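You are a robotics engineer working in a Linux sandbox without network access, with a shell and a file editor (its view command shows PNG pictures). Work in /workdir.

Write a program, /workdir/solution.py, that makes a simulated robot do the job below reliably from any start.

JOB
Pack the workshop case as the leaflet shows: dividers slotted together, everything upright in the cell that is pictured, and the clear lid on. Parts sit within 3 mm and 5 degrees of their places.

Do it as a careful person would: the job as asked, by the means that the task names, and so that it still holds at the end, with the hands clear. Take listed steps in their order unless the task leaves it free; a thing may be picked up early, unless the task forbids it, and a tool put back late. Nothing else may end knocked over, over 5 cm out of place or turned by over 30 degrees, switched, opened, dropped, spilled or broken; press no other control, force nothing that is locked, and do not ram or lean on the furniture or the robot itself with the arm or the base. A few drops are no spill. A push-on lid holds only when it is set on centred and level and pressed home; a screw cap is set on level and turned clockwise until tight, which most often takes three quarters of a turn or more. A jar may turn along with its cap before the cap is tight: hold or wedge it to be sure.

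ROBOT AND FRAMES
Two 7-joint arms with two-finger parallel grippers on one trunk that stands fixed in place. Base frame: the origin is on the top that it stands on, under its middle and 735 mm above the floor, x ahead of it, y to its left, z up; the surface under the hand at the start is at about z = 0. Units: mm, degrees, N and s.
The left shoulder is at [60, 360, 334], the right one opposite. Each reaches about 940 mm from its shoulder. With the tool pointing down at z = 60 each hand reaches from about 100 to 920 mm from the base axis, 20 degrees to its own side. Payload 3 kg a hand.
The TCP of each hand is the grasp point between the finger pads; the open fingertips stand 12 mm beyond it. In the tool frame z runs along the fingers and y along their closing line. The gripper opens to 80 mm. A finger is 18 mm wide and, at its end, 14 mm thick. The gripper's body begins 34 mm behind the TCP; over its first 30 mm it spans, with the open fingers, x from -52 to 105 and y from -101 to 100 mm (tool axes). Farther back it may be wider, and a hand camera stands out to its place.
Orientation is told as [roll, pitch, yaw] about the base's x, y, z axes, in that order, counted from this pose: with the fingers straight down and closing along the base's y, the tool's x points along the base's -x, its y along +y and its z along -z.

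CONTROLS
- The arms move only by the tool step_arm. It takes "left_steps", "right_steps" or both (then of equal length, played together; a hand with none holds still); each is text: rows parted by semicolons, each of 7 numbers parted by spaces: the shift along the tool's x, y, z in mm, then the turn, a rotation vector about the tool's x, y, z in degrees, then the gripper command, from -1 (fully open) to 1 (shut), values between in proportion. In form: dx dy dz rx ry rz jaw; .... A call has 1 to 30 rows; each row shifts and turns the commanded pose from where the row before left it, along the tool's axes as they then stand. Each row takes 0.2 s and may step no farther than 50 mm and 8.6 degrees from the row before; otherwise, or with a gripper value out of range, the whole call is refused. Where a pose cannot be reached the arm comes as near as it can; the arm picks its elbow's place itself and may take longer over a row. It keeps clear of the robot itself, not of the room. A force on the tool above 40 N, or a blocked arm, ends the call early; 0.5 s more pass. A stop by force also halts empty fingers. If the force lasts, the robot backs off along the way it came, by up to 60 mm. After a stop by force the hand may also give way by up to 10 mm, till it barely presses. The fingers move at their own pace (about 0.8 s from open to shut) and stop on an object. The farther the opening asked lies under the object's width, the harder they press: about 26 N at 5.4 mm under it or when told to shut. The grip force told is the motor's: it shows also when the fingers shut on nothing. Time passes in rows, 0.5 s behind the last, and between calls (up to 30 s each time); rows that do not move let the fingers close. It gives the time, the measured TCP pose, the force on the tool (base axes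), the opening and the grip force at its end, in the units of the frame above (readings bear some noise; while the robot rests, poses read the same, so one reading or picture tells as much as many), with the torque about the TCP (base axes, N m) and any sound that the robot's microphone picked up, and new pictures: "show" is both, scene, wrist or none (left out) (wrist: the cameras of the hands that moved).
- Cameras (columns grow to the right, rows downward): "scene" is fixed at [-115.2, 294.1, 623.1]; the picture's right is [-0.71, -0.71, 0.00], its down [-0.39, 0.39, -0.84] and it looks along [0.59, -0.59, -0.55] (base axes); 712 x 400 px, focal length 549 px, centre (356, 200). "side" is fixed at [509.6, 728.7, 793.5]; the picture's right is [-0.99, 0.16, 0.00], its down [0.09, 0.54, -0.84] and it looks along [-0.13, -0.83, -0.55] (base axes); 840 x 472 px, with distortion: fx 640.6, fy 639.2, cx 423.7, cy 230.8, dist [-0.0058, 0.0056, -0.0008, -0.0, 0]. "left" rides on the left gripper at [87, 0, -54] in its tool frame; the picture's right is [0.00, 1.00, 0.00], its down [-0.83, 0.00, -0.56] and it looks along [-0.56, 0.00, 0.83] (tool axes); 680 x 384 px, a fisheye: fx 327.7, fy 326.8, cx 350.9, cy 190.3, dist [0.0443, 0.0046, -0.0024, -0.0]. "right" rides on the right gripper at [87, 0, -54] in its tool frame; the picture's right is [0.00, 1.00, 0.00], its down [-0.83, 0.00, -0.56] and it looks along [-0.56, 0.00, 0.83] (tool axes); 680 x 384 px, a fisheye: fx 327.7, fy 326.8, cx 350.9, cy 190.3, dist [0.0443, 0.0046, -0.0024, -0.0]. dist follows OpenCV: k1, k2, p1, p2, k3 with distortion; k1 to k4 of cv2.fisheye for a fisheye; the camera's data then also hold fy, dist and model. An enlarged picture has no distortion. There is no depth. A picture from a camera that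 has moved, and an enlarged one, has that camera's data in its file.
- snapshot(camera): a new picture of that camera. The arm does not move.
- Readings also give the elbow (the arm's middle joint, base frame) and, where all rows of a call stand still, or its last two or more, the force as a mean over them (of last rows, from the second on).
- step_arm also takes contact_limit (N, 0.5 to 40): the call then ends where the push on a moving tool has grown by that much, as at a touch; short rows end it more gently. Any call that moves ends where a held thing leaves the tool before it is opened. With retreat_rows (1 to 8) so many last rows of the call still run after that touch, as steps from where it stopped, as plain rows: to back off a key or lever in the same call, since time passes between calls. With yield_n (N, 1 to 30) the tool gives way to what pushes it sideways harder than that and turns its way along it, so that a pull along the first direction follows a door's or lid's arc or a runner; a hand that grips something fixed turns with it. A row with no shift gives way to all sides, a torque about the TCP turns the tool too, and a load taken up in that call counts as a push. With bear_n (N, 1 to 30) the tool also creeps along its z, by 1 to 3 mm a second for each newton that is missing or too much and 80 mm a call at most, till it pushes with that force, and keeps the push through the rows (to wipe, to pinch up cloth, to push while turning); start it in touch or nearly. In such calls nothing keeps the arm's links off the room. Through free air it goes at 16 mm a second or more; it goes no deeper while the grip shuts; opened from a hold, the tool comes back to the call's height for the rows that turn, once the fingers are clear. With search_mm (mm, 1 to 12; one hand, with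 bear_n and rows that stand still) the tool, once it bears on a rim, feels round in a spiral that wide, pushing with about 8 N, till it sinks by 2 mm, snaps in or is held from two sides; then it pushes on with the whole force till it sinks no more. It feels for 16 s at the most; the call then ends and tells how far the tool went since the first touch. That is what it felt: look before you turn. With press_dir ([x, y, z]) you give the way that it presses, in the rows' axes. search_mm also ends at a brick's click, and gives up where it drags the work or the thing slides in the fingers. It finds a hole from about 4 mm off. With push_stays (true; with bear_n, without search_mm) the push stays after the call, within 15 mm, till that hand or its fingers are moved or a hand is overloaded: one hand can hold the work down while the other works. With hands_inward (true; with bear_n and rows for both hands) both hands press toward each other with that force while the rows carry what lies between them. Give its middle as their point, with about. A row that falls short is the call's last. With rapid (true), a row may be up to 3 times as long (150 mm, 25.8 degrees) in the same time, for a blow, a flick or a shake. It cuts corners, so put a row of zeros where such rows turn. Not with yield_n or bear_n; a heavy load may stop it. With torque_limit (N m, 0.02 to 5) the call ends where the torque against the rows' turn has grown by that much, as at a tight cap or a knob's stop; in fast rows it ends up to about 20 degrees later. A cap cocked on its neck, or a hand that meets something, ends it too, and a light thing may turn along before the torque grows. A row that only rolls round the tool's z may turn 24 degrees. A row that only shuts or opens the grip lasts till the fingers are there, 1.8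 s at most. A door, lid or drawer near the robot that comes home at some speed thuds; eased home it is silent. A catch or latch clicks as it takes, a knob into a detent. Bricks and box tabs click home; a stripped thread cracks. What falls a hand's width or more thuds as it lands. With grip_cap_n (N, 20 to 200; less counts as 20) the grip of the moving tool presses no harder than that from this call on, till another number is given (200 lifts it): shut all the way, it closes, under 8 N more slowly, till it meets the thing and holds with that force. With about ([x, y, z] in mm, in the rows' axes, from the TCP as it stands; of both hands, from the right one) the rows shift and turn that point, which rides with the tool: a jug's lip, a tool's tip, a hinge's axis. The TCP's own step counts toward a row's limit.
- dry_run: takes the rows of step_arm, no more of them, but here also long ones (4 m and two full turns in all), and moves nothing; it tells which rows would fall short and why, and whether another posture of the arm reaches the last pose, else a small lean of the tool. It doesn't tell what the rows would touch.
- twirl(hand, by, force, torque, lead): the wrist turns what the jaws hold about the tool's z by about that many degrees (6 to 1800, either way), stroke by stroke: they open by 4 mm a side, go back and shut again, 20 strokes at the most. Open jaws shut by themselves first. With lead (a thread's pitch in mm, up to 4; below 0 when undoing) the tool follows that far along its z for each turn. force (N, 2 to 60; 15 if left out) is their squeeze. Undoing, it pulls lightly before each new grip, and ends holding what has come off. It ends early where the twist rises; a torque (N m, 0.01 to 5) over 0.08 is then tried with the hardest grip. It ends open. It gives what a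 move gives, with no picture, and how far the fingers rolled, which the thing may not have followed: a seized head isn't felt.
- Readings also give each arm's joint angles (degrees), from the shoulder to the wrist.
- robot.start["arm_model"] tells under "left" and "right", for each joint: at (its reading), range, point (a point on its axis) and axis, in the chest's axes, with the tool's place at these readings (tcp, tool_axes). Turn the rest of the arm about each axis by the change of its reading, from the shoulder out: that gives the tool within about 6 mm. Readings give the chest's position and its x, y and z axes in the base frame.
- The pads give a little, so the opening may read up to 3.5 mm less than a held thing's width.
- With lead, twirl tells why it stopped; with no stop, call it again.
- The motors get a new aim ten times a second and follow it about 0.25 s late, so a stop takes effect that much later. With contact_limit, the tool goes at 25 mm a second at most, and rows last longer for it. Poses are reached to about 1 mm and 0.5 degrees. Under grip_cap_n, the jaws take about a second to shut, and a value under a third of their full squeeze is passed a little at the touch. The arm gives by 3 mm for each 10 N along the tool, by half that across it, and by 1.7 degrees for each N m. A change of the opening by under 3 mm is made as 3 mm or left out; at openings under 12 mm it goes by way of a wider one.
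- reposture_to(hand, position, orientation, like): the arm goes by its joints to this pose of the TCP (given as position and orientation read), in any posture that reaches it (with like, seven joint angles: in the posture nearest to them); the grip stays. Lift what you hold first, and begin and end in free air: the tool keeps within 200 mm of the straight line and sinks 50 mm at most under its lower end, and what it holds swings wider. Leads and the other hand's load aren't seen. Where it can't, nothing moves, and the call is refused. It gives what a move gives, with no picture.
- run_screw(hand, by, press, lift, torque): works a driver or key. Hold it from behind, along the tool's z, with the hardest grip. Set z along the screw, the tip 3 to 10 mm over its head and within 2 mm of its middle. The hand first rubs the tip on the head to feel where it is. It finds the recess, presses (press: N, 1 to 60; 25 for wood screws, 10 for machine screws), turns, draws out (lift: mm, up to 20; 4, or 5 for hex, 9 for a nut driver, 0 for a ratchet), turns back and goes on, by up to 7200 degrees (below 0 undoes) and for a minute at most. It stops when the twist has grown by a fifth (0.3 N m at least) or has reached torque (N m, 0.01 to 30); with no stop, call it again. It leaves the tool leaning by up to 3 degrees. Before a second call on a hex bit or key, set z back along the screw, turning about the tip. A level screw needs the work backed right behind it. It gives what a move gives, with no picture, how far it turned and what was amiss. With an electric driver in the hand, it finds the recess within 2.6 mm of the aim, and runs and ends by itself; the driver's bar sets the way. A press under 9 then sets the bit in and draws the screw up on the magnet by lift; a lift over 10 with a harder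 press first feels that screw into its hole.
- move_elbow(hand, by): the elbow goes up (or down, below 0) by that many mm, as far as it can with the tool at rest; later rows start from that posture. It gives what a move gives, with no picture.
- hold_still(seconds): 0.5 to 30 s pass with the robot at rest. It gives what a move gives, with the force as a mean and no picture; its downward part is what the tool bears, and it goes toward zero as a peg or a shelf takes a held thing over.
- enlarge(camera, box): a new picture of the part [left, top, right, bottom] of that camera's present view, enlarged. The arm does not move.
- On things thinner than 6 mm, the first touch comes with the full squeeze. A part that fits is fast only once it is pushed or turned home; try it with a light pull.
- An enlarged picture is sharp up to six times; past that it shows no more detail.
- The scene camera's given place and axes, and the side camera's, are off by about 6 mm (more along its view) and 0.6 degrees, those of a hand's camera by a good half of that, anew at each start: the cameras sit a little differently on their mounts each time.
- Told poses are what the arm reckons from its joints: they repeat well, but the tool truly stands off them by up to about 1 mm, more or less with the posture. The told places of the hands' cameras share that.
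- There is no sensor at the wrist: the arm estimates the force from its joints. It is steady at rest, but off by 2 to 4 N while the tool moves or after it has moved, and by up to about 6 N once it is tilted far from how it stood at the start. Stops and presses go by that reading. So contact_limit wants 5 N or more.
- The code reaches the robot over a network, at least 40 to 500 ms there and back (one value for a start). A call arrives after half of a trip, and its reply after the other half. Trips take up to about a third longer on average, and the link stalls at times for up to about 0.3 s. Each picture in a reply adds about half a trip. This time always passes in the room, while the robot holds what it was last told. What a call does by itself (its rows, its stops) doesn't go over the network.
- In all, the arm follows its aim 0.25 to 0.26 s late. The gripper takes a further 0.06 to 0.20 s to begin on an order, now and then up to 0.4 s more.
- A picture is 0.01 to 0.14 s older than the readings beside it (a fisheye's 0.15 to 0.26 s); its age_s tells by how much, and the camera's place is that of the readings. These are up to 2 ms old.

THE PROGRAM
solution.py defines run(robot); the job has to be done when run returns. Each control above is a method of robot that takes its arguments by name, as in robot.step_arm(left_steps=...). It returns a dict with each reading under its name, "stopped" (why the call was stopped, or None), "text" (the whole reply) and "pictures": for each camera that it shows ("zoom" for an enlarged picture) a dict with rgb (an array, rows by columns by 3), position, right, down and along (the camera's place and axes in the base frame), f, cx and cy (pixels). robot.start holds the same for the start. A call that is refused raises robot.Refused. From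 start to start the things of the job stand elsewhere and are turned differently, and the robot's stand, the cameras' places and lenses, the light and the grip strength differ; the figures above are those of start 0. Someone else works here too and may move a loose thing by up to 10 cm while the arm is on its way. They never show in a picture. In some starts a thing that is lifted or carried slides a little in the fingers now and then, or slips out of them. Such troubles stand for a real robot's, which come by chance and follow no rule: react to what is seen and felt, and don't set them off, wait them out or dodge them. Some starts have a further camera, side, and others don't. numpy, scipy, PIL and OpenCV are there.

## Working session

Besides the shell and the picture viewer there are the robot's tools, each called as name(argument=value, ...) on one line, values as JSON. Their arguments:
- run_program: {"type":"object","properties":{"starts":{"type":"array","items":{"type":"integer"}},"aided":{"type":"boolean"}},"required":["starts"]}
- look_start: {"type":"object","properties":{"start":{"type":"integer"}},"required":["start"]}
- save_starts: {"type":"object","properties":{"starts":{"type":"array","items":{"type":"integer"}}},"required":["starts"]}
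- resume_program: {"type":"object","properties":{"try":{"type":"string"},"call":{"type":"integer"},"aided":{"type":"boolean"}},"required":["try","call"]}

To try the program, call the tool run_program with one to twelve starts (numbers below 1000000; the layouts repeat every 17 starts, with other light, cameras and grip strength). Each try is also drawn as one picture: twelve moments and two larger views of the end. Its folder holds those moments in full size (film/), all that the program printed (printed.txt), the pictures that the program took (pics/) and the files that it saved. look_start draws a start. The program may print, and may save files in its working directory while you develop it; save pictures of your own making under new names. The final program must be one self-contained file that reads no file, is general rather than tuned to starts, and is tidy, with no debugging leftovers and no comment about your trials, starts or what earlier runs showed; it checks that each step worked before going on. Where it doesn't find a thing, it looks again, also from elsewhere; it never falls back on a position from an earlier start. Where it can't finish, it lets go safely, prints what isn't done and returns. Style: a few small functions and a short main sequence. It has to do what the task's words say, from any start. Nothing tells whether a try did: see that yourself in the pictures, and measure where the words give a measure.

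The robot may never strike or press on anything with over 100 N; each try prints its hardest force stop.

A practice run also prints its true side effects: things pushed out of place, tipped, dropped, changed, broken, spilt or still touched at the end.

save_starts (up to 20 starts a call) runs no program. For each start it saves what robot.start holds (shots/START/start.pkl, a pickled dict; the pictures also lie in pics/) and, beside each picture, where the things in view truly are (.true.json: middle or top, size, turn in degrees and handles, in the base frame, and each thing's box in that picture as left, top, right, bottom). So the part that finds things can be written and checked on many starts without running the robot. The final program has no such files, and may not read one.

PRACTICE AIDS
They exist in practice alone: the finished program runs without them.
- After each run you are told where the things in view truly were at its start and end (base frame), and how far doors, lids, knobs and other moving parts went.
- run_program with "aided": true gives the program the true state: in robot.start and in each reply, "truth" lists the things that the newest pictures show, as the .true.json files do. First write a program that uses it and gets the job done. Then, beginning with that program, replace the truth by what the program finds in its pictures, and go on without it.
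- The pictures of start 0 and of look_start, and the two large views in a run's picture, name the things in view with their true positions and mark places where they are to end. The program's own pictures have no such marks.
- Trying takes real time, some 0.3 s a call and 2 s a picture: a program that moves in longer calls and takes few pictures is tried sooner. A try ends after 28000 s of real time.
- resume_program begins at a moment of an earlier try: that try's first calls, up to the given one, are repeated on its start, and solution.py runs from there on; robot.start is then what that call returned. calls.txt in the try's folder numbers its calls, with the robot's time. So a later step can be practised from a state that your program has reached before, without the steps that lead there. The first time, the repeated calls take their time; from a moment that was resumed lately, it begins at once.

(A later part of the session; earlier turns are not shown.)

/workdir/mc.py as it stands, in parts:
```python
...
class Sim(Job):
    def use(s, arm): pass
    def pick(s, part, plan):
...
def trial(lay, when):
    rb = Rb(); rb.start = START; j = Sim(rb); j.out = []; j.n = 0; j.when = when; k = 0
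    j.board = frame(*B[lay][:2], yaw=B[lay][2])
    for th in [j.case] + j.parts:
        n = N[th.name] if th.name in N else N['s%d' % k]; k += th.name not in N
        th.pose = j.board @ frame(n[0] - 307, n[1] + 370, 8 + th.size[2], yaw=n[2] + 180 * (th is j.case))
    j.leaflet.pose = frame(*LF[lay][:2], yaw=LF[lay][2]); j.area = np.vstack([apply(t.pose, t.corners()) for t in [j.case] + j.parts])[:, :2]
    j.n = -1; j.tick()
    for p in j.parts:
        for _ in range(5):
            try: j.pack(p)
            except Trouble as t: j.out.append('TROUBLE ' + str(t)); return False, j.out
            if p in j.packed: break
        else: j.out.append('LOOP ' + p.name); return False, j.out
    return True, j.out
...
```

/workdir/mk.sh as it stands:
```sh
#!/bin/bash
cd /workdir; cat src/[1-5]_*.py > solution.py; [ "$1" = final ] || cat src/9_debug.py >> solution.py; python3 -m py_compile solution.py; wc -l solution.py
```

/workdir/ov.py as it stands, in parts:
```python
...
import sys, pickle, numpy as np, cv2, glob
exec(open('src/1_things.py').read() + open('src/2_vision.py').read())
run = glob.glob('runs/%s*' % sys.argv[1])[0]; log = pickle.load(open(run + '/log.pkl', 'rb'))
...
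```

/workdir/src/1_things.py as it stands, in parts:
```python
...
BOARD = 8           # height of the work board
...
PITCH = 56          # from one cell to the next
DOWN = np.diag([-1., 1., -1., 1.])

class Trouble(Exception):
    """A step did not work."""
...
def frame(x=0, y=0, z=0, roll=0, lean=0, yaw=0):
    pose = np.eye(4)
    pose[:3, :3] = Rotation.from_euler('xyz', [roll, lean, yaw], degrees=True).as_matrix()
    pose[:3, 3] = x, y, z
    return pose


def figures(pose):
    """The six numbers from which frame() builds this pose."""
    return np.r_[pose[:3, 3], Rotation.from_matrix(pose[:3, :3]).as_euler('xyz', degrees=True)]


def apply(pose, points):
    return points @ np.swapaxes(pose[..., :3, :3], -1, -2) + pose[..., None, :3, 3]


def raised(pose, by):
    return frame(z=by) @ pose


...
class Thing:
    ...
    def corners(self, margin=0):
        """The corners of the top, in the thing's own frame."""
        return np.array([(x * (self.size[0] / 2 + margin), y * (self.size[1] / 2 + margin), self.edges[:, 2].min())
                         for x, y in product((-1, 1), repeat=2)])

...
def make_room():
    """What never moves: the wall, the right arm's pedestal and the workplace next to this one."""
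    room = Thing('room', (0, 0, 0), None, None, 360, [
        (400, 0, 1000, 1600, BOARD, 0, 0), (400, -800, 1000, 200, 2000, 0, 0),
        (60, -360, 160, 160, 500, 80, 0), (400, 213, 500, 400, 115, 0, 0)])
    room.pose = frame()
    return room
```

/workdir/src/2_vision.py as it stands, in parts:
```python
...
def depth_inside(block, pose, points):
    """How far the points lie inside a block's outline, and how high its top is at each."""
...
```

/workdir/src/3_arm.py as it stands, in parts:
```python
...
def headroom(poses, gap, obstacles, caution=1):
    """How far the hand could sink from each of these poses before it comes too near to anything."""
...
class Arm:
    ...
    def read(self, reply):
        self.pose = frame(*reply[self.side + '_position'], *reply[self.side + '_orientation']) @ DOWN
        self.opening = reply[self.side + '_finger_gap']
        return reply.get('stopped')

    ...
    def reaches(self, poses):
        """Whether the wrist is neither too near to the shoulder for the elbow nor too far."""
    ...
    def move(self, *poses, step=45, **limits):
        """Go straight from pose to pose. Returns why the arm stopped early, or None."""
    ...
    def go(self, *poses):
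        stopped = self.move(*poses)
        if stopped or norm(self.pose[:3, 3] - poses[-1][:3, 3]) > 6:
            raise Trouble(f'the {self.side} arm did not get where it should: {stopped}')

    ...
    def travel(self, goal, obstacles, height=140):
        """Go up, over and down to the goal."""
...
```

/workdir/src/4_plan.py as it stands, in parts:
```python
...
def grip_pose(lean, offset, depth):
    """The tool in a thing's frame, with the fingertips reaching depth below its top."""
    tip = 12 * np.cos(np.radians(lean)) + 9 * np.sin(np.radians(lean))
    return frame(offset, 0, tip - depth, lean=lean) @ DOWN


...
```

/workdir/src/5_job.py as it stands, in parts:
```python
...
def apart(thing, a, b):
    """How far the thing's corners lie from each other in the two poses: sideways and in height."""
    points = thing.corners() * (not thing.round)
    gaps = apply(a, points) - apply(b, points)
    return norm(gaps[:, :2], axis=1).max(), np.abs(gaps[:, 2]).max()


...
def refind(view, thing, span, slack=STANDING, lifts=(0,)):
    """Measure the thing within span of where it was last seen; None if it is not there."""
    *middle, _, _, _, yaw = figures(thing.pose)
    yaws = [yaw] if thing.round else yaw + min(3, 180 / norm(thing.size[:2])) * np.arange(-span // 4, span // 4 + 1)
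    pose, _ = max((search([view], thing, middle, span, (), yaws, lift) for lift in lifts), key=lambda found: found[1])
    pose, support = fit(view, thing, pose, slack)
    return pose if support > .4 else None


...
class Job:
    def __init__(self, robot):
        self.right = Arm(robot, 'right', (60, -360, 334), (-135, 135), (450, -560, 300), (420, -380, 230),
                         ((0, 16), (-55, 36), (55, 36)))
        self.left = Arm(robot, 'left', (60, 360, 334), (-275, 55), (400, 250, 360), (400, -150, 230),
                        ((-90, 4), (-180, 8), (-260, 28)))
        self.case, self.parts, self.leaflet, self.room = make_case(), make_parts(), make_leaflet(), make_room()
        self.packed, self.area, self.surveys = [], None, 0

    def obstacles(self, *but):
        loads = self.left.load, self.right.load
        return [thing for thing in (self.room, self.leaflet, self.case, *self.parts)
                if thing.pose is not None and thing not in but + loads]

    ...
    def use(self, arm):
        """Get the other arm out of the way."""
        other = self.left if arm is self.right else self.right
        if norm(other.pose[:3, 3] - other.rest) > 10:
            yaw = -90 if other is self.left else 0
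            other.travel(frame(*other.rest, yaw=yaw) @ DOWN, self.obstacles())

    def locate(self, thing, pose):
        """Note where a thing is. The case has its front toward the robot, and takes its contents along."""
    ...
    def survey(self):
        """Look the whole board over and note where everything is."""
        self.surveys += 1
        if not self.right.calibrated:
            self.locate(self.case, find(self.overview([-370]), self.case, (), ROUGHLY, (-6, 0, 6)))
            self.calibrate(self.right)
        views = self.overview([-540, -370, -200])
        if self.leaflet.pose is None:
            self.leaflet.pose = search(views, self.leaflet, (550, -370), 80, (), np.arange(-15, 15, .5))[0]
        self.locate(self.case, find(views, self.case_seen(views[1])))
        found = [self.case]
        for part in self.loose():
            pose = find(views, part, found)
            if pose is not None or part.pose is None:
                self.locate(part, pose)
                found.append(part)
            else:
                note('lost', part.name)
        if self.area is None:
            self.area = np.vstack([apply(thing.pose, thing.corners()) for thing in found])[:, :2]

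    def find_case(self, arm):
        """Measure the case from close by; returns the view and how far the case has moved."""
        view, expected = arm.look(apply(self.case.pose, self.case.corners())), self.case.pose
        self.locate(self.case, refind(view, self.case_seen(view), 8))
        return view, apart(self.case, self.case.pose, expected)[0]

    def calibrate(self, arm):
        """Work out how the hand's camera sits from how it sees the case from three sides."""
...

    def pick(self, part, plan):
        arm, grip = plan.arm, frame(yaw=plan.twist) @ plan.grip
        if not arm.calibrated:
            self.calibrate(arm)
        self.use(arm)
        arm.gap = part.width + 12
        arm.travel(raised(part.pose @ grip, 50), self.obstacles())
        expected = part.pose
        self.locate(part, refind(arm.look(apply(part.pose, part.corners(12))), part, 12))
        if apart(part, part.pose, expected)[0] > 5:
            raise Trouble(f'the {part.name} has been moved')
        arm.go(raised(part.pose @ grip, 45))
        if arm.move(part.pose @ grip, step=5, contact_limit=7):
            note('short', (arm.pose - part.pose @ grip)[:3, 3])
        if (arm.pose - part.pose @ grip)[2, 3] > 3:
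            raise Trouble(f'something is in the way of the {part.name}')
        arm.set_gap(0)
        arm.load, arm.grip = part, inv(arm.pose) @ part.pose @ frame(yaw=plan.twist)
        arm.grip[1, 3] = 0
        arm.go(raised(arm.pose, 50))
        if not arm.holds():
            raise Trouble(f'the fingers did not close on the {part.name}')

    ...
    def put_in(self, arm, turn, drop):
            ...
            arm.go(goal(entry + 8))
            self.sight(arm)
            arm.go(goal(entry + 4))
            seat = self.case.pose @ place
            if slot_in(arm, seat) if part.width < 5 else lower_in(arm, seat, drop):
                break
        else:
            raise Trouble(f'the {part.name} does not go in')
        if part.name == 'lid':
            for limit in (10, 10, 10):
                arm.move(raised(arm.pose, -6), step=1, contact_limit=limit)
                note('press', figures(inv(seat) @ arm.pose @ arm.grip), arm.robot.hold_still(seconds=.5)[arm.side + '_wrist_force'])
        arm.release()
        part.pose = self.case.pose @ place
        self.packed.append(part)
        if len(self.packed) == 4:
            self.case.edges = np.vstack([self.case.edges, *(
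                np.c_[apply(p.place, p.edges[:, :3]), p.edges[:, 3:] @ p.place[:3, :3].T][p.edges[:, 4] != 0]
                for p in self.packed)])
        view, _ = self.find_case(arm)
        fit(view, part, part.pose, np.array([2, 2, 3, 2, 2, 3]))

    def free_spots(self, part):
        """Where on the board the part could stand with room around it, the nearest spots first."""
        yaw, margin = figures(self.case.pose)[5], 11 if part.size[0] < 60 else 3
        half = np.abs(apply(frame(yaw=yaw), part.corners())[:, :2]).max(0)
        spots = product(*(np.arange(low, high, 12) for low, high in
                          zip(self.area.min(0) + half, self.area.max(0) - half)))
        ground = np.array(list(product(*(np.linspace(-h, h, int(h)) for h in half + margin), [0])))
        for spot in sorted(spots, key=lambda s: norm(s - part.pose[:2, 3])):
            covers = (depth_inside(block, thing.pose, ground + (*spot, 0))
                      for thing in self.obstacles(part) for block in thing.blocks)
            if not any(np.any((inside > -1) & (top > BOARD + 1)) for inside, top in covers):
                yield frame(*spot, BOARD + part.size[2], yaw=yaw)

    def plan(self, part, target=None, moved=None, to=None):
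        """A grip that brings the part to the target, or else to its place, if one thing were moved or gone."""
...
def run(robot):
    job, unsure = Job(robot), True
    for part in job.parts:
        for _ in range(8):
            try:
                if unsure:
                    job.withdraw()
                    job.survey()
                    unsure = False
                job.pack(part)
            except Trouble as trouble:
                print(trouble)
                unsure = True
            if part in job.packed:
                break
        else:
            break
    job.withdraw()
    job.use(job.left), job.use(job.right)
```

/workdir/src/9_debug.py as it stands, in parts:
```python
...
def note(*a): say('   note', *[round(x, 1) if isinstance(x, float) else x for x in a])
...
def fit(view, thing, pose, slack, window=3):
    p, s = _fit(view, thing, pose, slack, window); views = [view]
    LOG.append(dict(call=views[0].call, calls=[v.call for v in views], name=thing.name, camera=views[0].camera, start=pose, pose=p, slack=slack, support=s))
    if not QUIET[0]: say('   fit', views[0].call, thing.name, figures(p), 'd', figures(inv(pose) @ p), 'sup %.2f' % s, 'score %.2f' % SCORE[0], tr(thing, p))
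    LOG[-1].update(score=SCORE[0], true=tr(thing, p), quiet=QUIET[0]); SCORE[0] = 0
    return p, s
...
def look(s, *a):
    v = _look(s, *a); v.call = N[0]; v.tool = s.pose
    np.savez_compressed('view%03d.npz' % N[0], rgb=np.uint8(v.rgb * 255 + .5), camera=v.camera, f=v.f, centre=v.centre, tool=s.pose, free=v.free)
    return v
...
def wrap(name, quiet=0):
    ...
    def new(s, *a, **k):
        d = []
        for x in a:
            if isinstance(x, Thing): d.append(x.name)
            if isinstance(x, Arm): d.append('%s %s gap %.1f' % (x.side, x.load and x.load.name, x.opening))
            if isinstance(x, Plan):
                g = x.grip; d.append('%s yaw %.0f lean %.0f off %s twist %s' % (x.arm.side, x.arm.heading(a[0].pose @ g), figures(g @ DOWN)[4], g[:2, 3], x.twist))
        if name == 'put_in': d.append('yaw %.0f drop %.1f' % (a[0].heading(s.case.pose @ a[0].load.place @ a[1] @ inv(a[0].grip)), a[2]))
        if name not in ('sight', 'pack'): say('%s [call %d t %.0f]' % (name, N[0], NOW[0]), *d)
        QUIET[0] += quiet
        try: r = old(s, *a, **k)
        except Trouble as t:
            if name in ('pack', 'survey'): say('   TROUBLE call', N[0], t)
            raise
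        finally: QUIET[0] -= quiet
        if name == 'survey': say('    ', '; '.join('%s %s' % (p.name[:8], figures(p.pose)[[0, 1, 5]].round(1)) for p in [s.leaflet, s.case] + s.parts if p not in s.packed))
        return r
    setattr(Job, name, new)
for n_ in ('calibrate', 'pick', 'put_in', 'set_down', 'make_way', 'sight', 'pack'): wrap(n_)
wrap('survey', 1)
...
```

View /workdir/v/a.png

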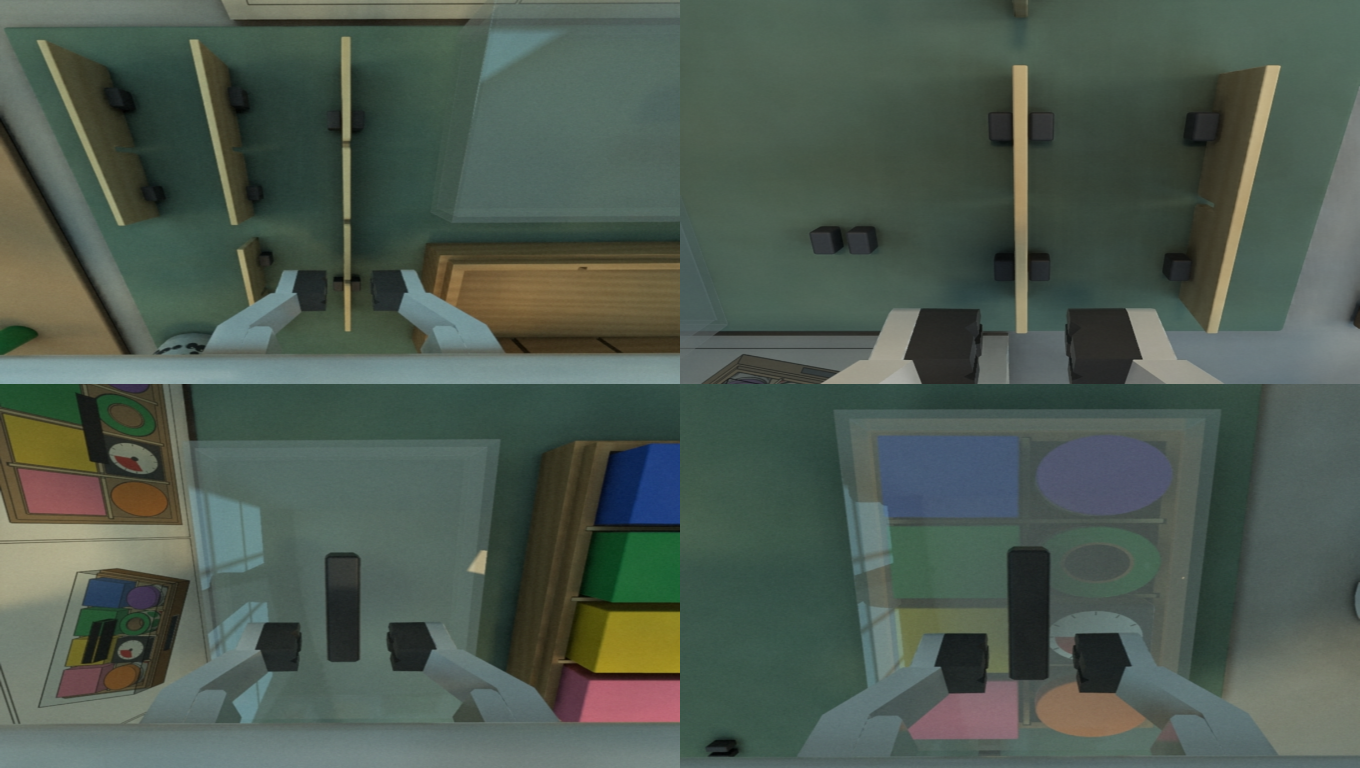

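```bash
cd /workdir; cp -r src src_v1; python3 - <<'EOF'
import re
def sub(f, a, b, n=1):
    s = open(f).read(); assert s.count(a) >= 1, (f, a); open(f, 'w').write(s.replace(a, b) if n == 0 else s.replace(a, b, n))
sub('src/1_things.py', "(60, -360, 160, 160, 500, 80, 0)", "(60, -360, 204, 204, 500, 102, 0)")
J = 'src/5_job.py'
sub(J, "(450, -560, 300), (420, -380, 230)", "(380, -500, 620), (420, -380, 230)")
sub(J, """    pose, support = fit(view, thing, pose, slack)
    return pose if support > .4 else None
""", """    pose, support = max((fit(view, thing, start, slack) for start in (pose, thing.pose)), key=lambda found: found[1])
    return pose if support > .4 else None
""")
sub(J, """        if self.area is None:
            self.area = np.vstack([apply(thing.pose, thing.corners()) for thing in found])[:, :2]
""", """        if self.area is None:
            self.area = np.vstack([apply(thing.pose, thing.corners()) for thing in found])[:, :2]
            self.room.blocks += [(*part.pose[:2, 3], part.size[0] * .7, 20, BOARD + 8, 0, 0)    # the dividers' racks
                                 for part in found if part.width < 5]
""")
sub(J, """    def free_spots(self, part):
        \"\"\"Where on the board the part could stand with room around it, the nearest spots first.\"\"\"
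        yaw, margin = figures(self.case.pose)[5], 11 if part.size[0] < 60 else 3
        half = np.abs(apply(frame(yaw=yaw), part.corners())[:, :2]).max(0)
        spots = product(*(np.arange(low, high, 12) for low, high in
                          zip(self.area.min(0) + half, self.area.max(0) - half)))
        ground = np.array(list(product(*(np.linspace(-h, h, int(h)) for h in half + margin), [0])))
        for spot in sorted(spots, key=lambda s: norm(s - part.pose[:2, 3])):
            covers = (depth_inside(block, thing.pose, ground + (*spot, 0))
                      for thing in self.obstacles(part) for block in thing.blocks)
            if not any(np.any((inside > -1) & (top > BOARD + 1)) for inside, top in covers):
                yield frame(*spot, BOARD + part.size[2], yaw=yaw)
""", """    def has_room(self, thing, pose, margin):
        \"\"\"Whether the thing could stand there with this margin all round.\"\"\"
        x, y = (np.linspace(-half, half, int(half)) for half in np.divide(thing.size[:2], 2) + margin)
        ground = apply(pose, np.dstack(np.meshgrid(x, y, 0)).reshape(-1, 3))
        covers = (depth_inside(block, other.pose, ground)
                  for other in self.obstacles(thing, *self.packed) for block in other.blocks)
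        return not any(np.any((inside > -1) & (top > BOARD + 1)) for inside, top in covers)

    def free_spots(self, part):
        \"\"\"Where on the board the part could stand with room around it, the nearest spots first.\"\"\"
        yaw = figures(self.case.pose)[5]
        half = np.abs(apply(frame(yaw=yaw), part.corners())[:, :2]).max(0)
        spots = product(*(np.arange(low, high, 12) for low, high in
                          zip(self.area.min(0) + half, self.area.max(0) - half)))
        for spot in sorted(spots, key=lambda s: norm(s - part.pose[:2, 3])):
            pose = frame(*spot, BOARD + part.size[2], yaw=yaw)
            if self.has_room(part, pose, 11 if part.size[0] < 60 else 3):
                yield pose

    def draw_case_out(self):
        \"\"\"Draw a case that stands too near to the right arm's pedestal outward by its far wall.\"\"\"
        shifts = range(int(CASE_DISTANCE - self.case.pose[0, 3]), 8, -2)
        shift = next((s for s in shifts if self.has_room(self.case, self.case.pose @ frame(y=s), 5)), 0)
        for arm, lean in product((self.right, self.left), range(0, 53, 4)) if shift else ():
            start, end = (self.case.pose @ frame(y=y, yaw=90) @ grip_pose(lean, 0, 12) for y in (38, 45.5 + shift))
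            if not arm.load and arm.reaches(np.array([start, end])).all() and headroom(start, 42, self.obstacles()) > 0:
                self.prepare(arm)
                arm.gap = 42
                arm.travel(raised(start, 40), self.obstacles())
                if self.find_case(arm)[1] > 4 or arm.move(start, step=5, contact_limit=7):
                    raise Trouble('the fingers do not get into the case')
                arm.move(end, step=3)
                arm.go(frame(x=-6) @ arm.pose, frame(-6, 0, 40) @ arm.pose)
                self.locate(self.case, self.case.pose @ frame(y=shift))
                self.find_case(arm)
                return
""")
sub(J, """        arm, grip = plan.arm, frame(yaw=plan.twist) @ plan.grip
        if not arm.calibrated:
            self.calibrate(arm)
        self.use(arm)
""", """        arm, grip = plan.arm, frame(yaw=plan.twist) @ plan.grip
        self.prepare(arm)
""")
sub(J, """    def pick(self, part, plan):""", """    def prepare(self, arm):
        self.use(arm)
        if not arm.calibrated:
            self.calibrate(arm)

    def pick(self, part, plan):""")
sub(J, """                    job.survey()
""", """                    job.survey()
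                    job.draw_case_out()
""")
sub(J, """        if part.name == 'lid':
            for limit in (10, 10, 10):
                arm.move(raised(arm.pose, -6), step=1, contact_limit=limit)
                note('press', figures(inv(seat) @ arm.pose @ arm.grip), arm.robot.hold_still(seconds=.5)[arm.side + '_wrist_force'])
""", """        if part is self.lid:
            arm.move(raised(arm.pose, -12), step=1, contact_limit=25)
            note('press', figures(inv(seat) @ arm.pose @ arm.grip))
""")
sub(J, """        view, _ = self.find_case(arm)
        fit(view, part, part.pose, np.array([2, 2, 3, 2, 2, 3]))
""", """        view = arm.look(apply(self.case.pose, self.case.corners())) if part is self.lid else self.find_case(arm)[0]
        pose, support = fit(view, part, part.pose, np.array([2, 2, 3, 2, 2, 3]))
        note('result', np.array(apart(part, pose, part.pose)), support)
""")
sub(J, "        self.packed, self.area, self.surveys = [], None, 0", "        self.lid, self.packed, self.area, self.surveys = self.parts[-1], [], None, 0")
sub('src/1_things.py', "DOWN = np.diag", "CASE_DISTANCE = 285  # nearer to the robot than this, the hands hardly get at the case\nDOWN = np.diag")
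sub('src/9_debug.py', "'sight', 'pack'): wrap", "'sight', 'pack', 'draw_case_out'): wrap")
sub('src/9_debug.py', "if name in ('pack', 'survey')", "if name in ('pack', 'survey', 'draw_case_out')")
EOF
python3 - <<'EOF'
import numpy as np
x=np.linspace(0,1,3);y=np.linspace(2,3,4)
print(np.dstack(np.meshgrid(x,y,0)).shape, np.dstack(np.meshgrid(x,y,0)).reshape(-1,3)[:3])
EOF
sed -i 's/def use(s, arm): pass/def use(s, arm): pass\n    def draw_case_out(s):\n        shifts = range(int(CASE_DISTANCE - s.case.pose[0, 3]), 8, -2)\n        shift = next((k for k in shifts if s.has_room(s.case, s.case.pose @ frame(y=k), 5)), 0)\n        for arm, lean in product((s.right, s.left), range(0, 53, 4)) if shift else ():\n            start, end = (s.case.pose @ frame(y=y, yaw=90) @ grip_pose(lean, 0, 12) for y in (38, 45.5 + shift))\n            if not arm.load and arm.reaches(np.array([start, end])).all() and headroom(start, 42, s.obstacles()) > 0:\n                s.locate(s.case, s.case.pose @ frame(y=shift)); s.out.append("DRAW %s %d %d" % (arm.side, lean, shift)); return/; s/try: j.pack(p)/try: j.draw_case_out(); j.pack(p)/' mc.py; ./mk.sh; OMP_NUM_THREADS=1 python3 mc.py
```

```text
(4, 3, 3) [[0.  2.  0. ]
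 [0.5 2.  0. ]
 [1.  2.  0. ]]
982 solution.py
0 True long di l ψ-180 θ16→-270 d0; short d r ψ0 θ16→-0 d0; short d r ψ0 θ16→-0 d0; short d r ψ0 θ16→-0 d0; pink cu r ψ0 θ16→-0 d0; yellow  r ψ90 θ36→90 d0; green c r ψ0 θ16→-0 d14; blue cu r ψ-90 θ0→ASIDE[ 496. -620.]; blue cu r ψ-90 θ4→-0 d14; pin tub r ψ60 θ36→30 d0; timer r ψ0 θ24→-0 d18; red rol r ψ0 θ24→-0 d28; magnet  r ψ-30 θ20→-30 d0; green r r ψ60 θ36→30 d6; lid l ψ-270 θ24→-270 d0 5s
1 True DRAW right 20 23; long di l ψ-179 θ16→-269 d0; short d r ψ1 θ16→1 d0; short d r ψ1 θ20→1 d0; short d r ψ1 θ16→1 d0; pink cu r ψ1 θ16→1 d0; yellow  r ψ-89 θ0→ASIDE[ 422. -554.]; yellow  r ψ91 θ20→1 d14; green c r ψ1 θ32→1 d14; blue cu r ψ91 θ28→-89 d0; pin tub r ψ61 θ28→31 d0; timer r ψ1 θ32→1 d18; red rol r ψ1 θ32→1 d28; magnet  r ψ-14 θ28→-14 d0; green r r ψ46 θ52→46 d13; lid l ψ-269 θ16→-269 d0 7s
2 True long di l ψ-179 θ16→-269 d0; short d r ψ1 θ16→1 d0; short d r ψ1 θ16→1 d0; short d r ψ1 θ16→1 d0; pink cu r ψ1 θ16→1 d0; yellow  r ψ91 θ32→1 d14; green c r ψ1 θ20→1 d14; blue cu r ψ84 θ28→-89 d0; pin tub r ψ61 θ32→31 d0; timer r ψ1 θ28→1 d18; red rol r ψ1 θ28→1 d28; magnet  r ψ-29 θ24→-29 d0; green r r ψ46 θ44→46 d6; lid l ψ-269 θ16→-269 d0 3s
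3 True long di l ψ-178 θ16→-268 d0; short d r ψ2 θ16→2 d0; short d r ψ2 θ16→2 d0; short d r ψ2 θ16→2 d0; pink cu r ψ2 θ16→2 d0; yellow  r ψ92 θ40→92 d0; green c r ψ2 θ16→2 d14; blue cu r ψ-88 θ0→ASIDE[ 480. -638.]; blue cu r ψ92 θ40→-88 d0; pin tub r ψ62 θ36→32 d0; timer r ψ2 θ28→2 d18; red rol r ψ-13 θ24→-13 d28; magnet  r ψ-28 θ20→-28 d0; green r r ψ62 θ40→47 d5; lid l ψ-268 θ20→-268 d0 5s
4 True DRAW right 16 22; long di l ψ-178 θ16→-268 d0; short d r ψ2 θ16→2 d0; short d r ψ2 θ16→2 d0; short d r ψ2 θ16→2 d0; pink cu r ψ2 θ16→2 d0; yellow  r ψ85 θ32→2 d14; green c r ψ2 θ28→2 d14; blue cu r ψ92 θ36→-88 d0; pin tub r ψ62 θ36→32 d0; timer r ψ2 θ28→2 d18; red rol r ψ2 θ28→2 d28; magnet  r ψ2 θ24→2 d0; green r r ψ-88 θ0→ASIDE[ 203. -627.]; green r r ψ47 θ44→47 d6; lid l ψ-268 θ16→-268 d0 3s
5 True long di l ψ-179 θ16→-269 d0; short d r ψ1 θ16→1 d0; short d r ψ1 θ16→1 d0; short d r ψ1 θ16→1 d0; pink cu r ψ1 θ16→1 d0; yellow  r ψ91 θ36→1 d13; green c r ψ1 θ20→1 d14; blue cu r ψ-96 θ0→ASIDE[ 475. -638.]; blue cu r ψ98 θ32→-89 d0; pin tub r ψ61 θ36→31 d0; timer r ψ1 θ28→1 d18; red rol r ψ1 θ28→1 d28; magnet  r ψ-29 θ24→-29 d0; green r r ψ61 θ52→61 d13; lid l ψ-269 θ20→-269 d0 4s
```

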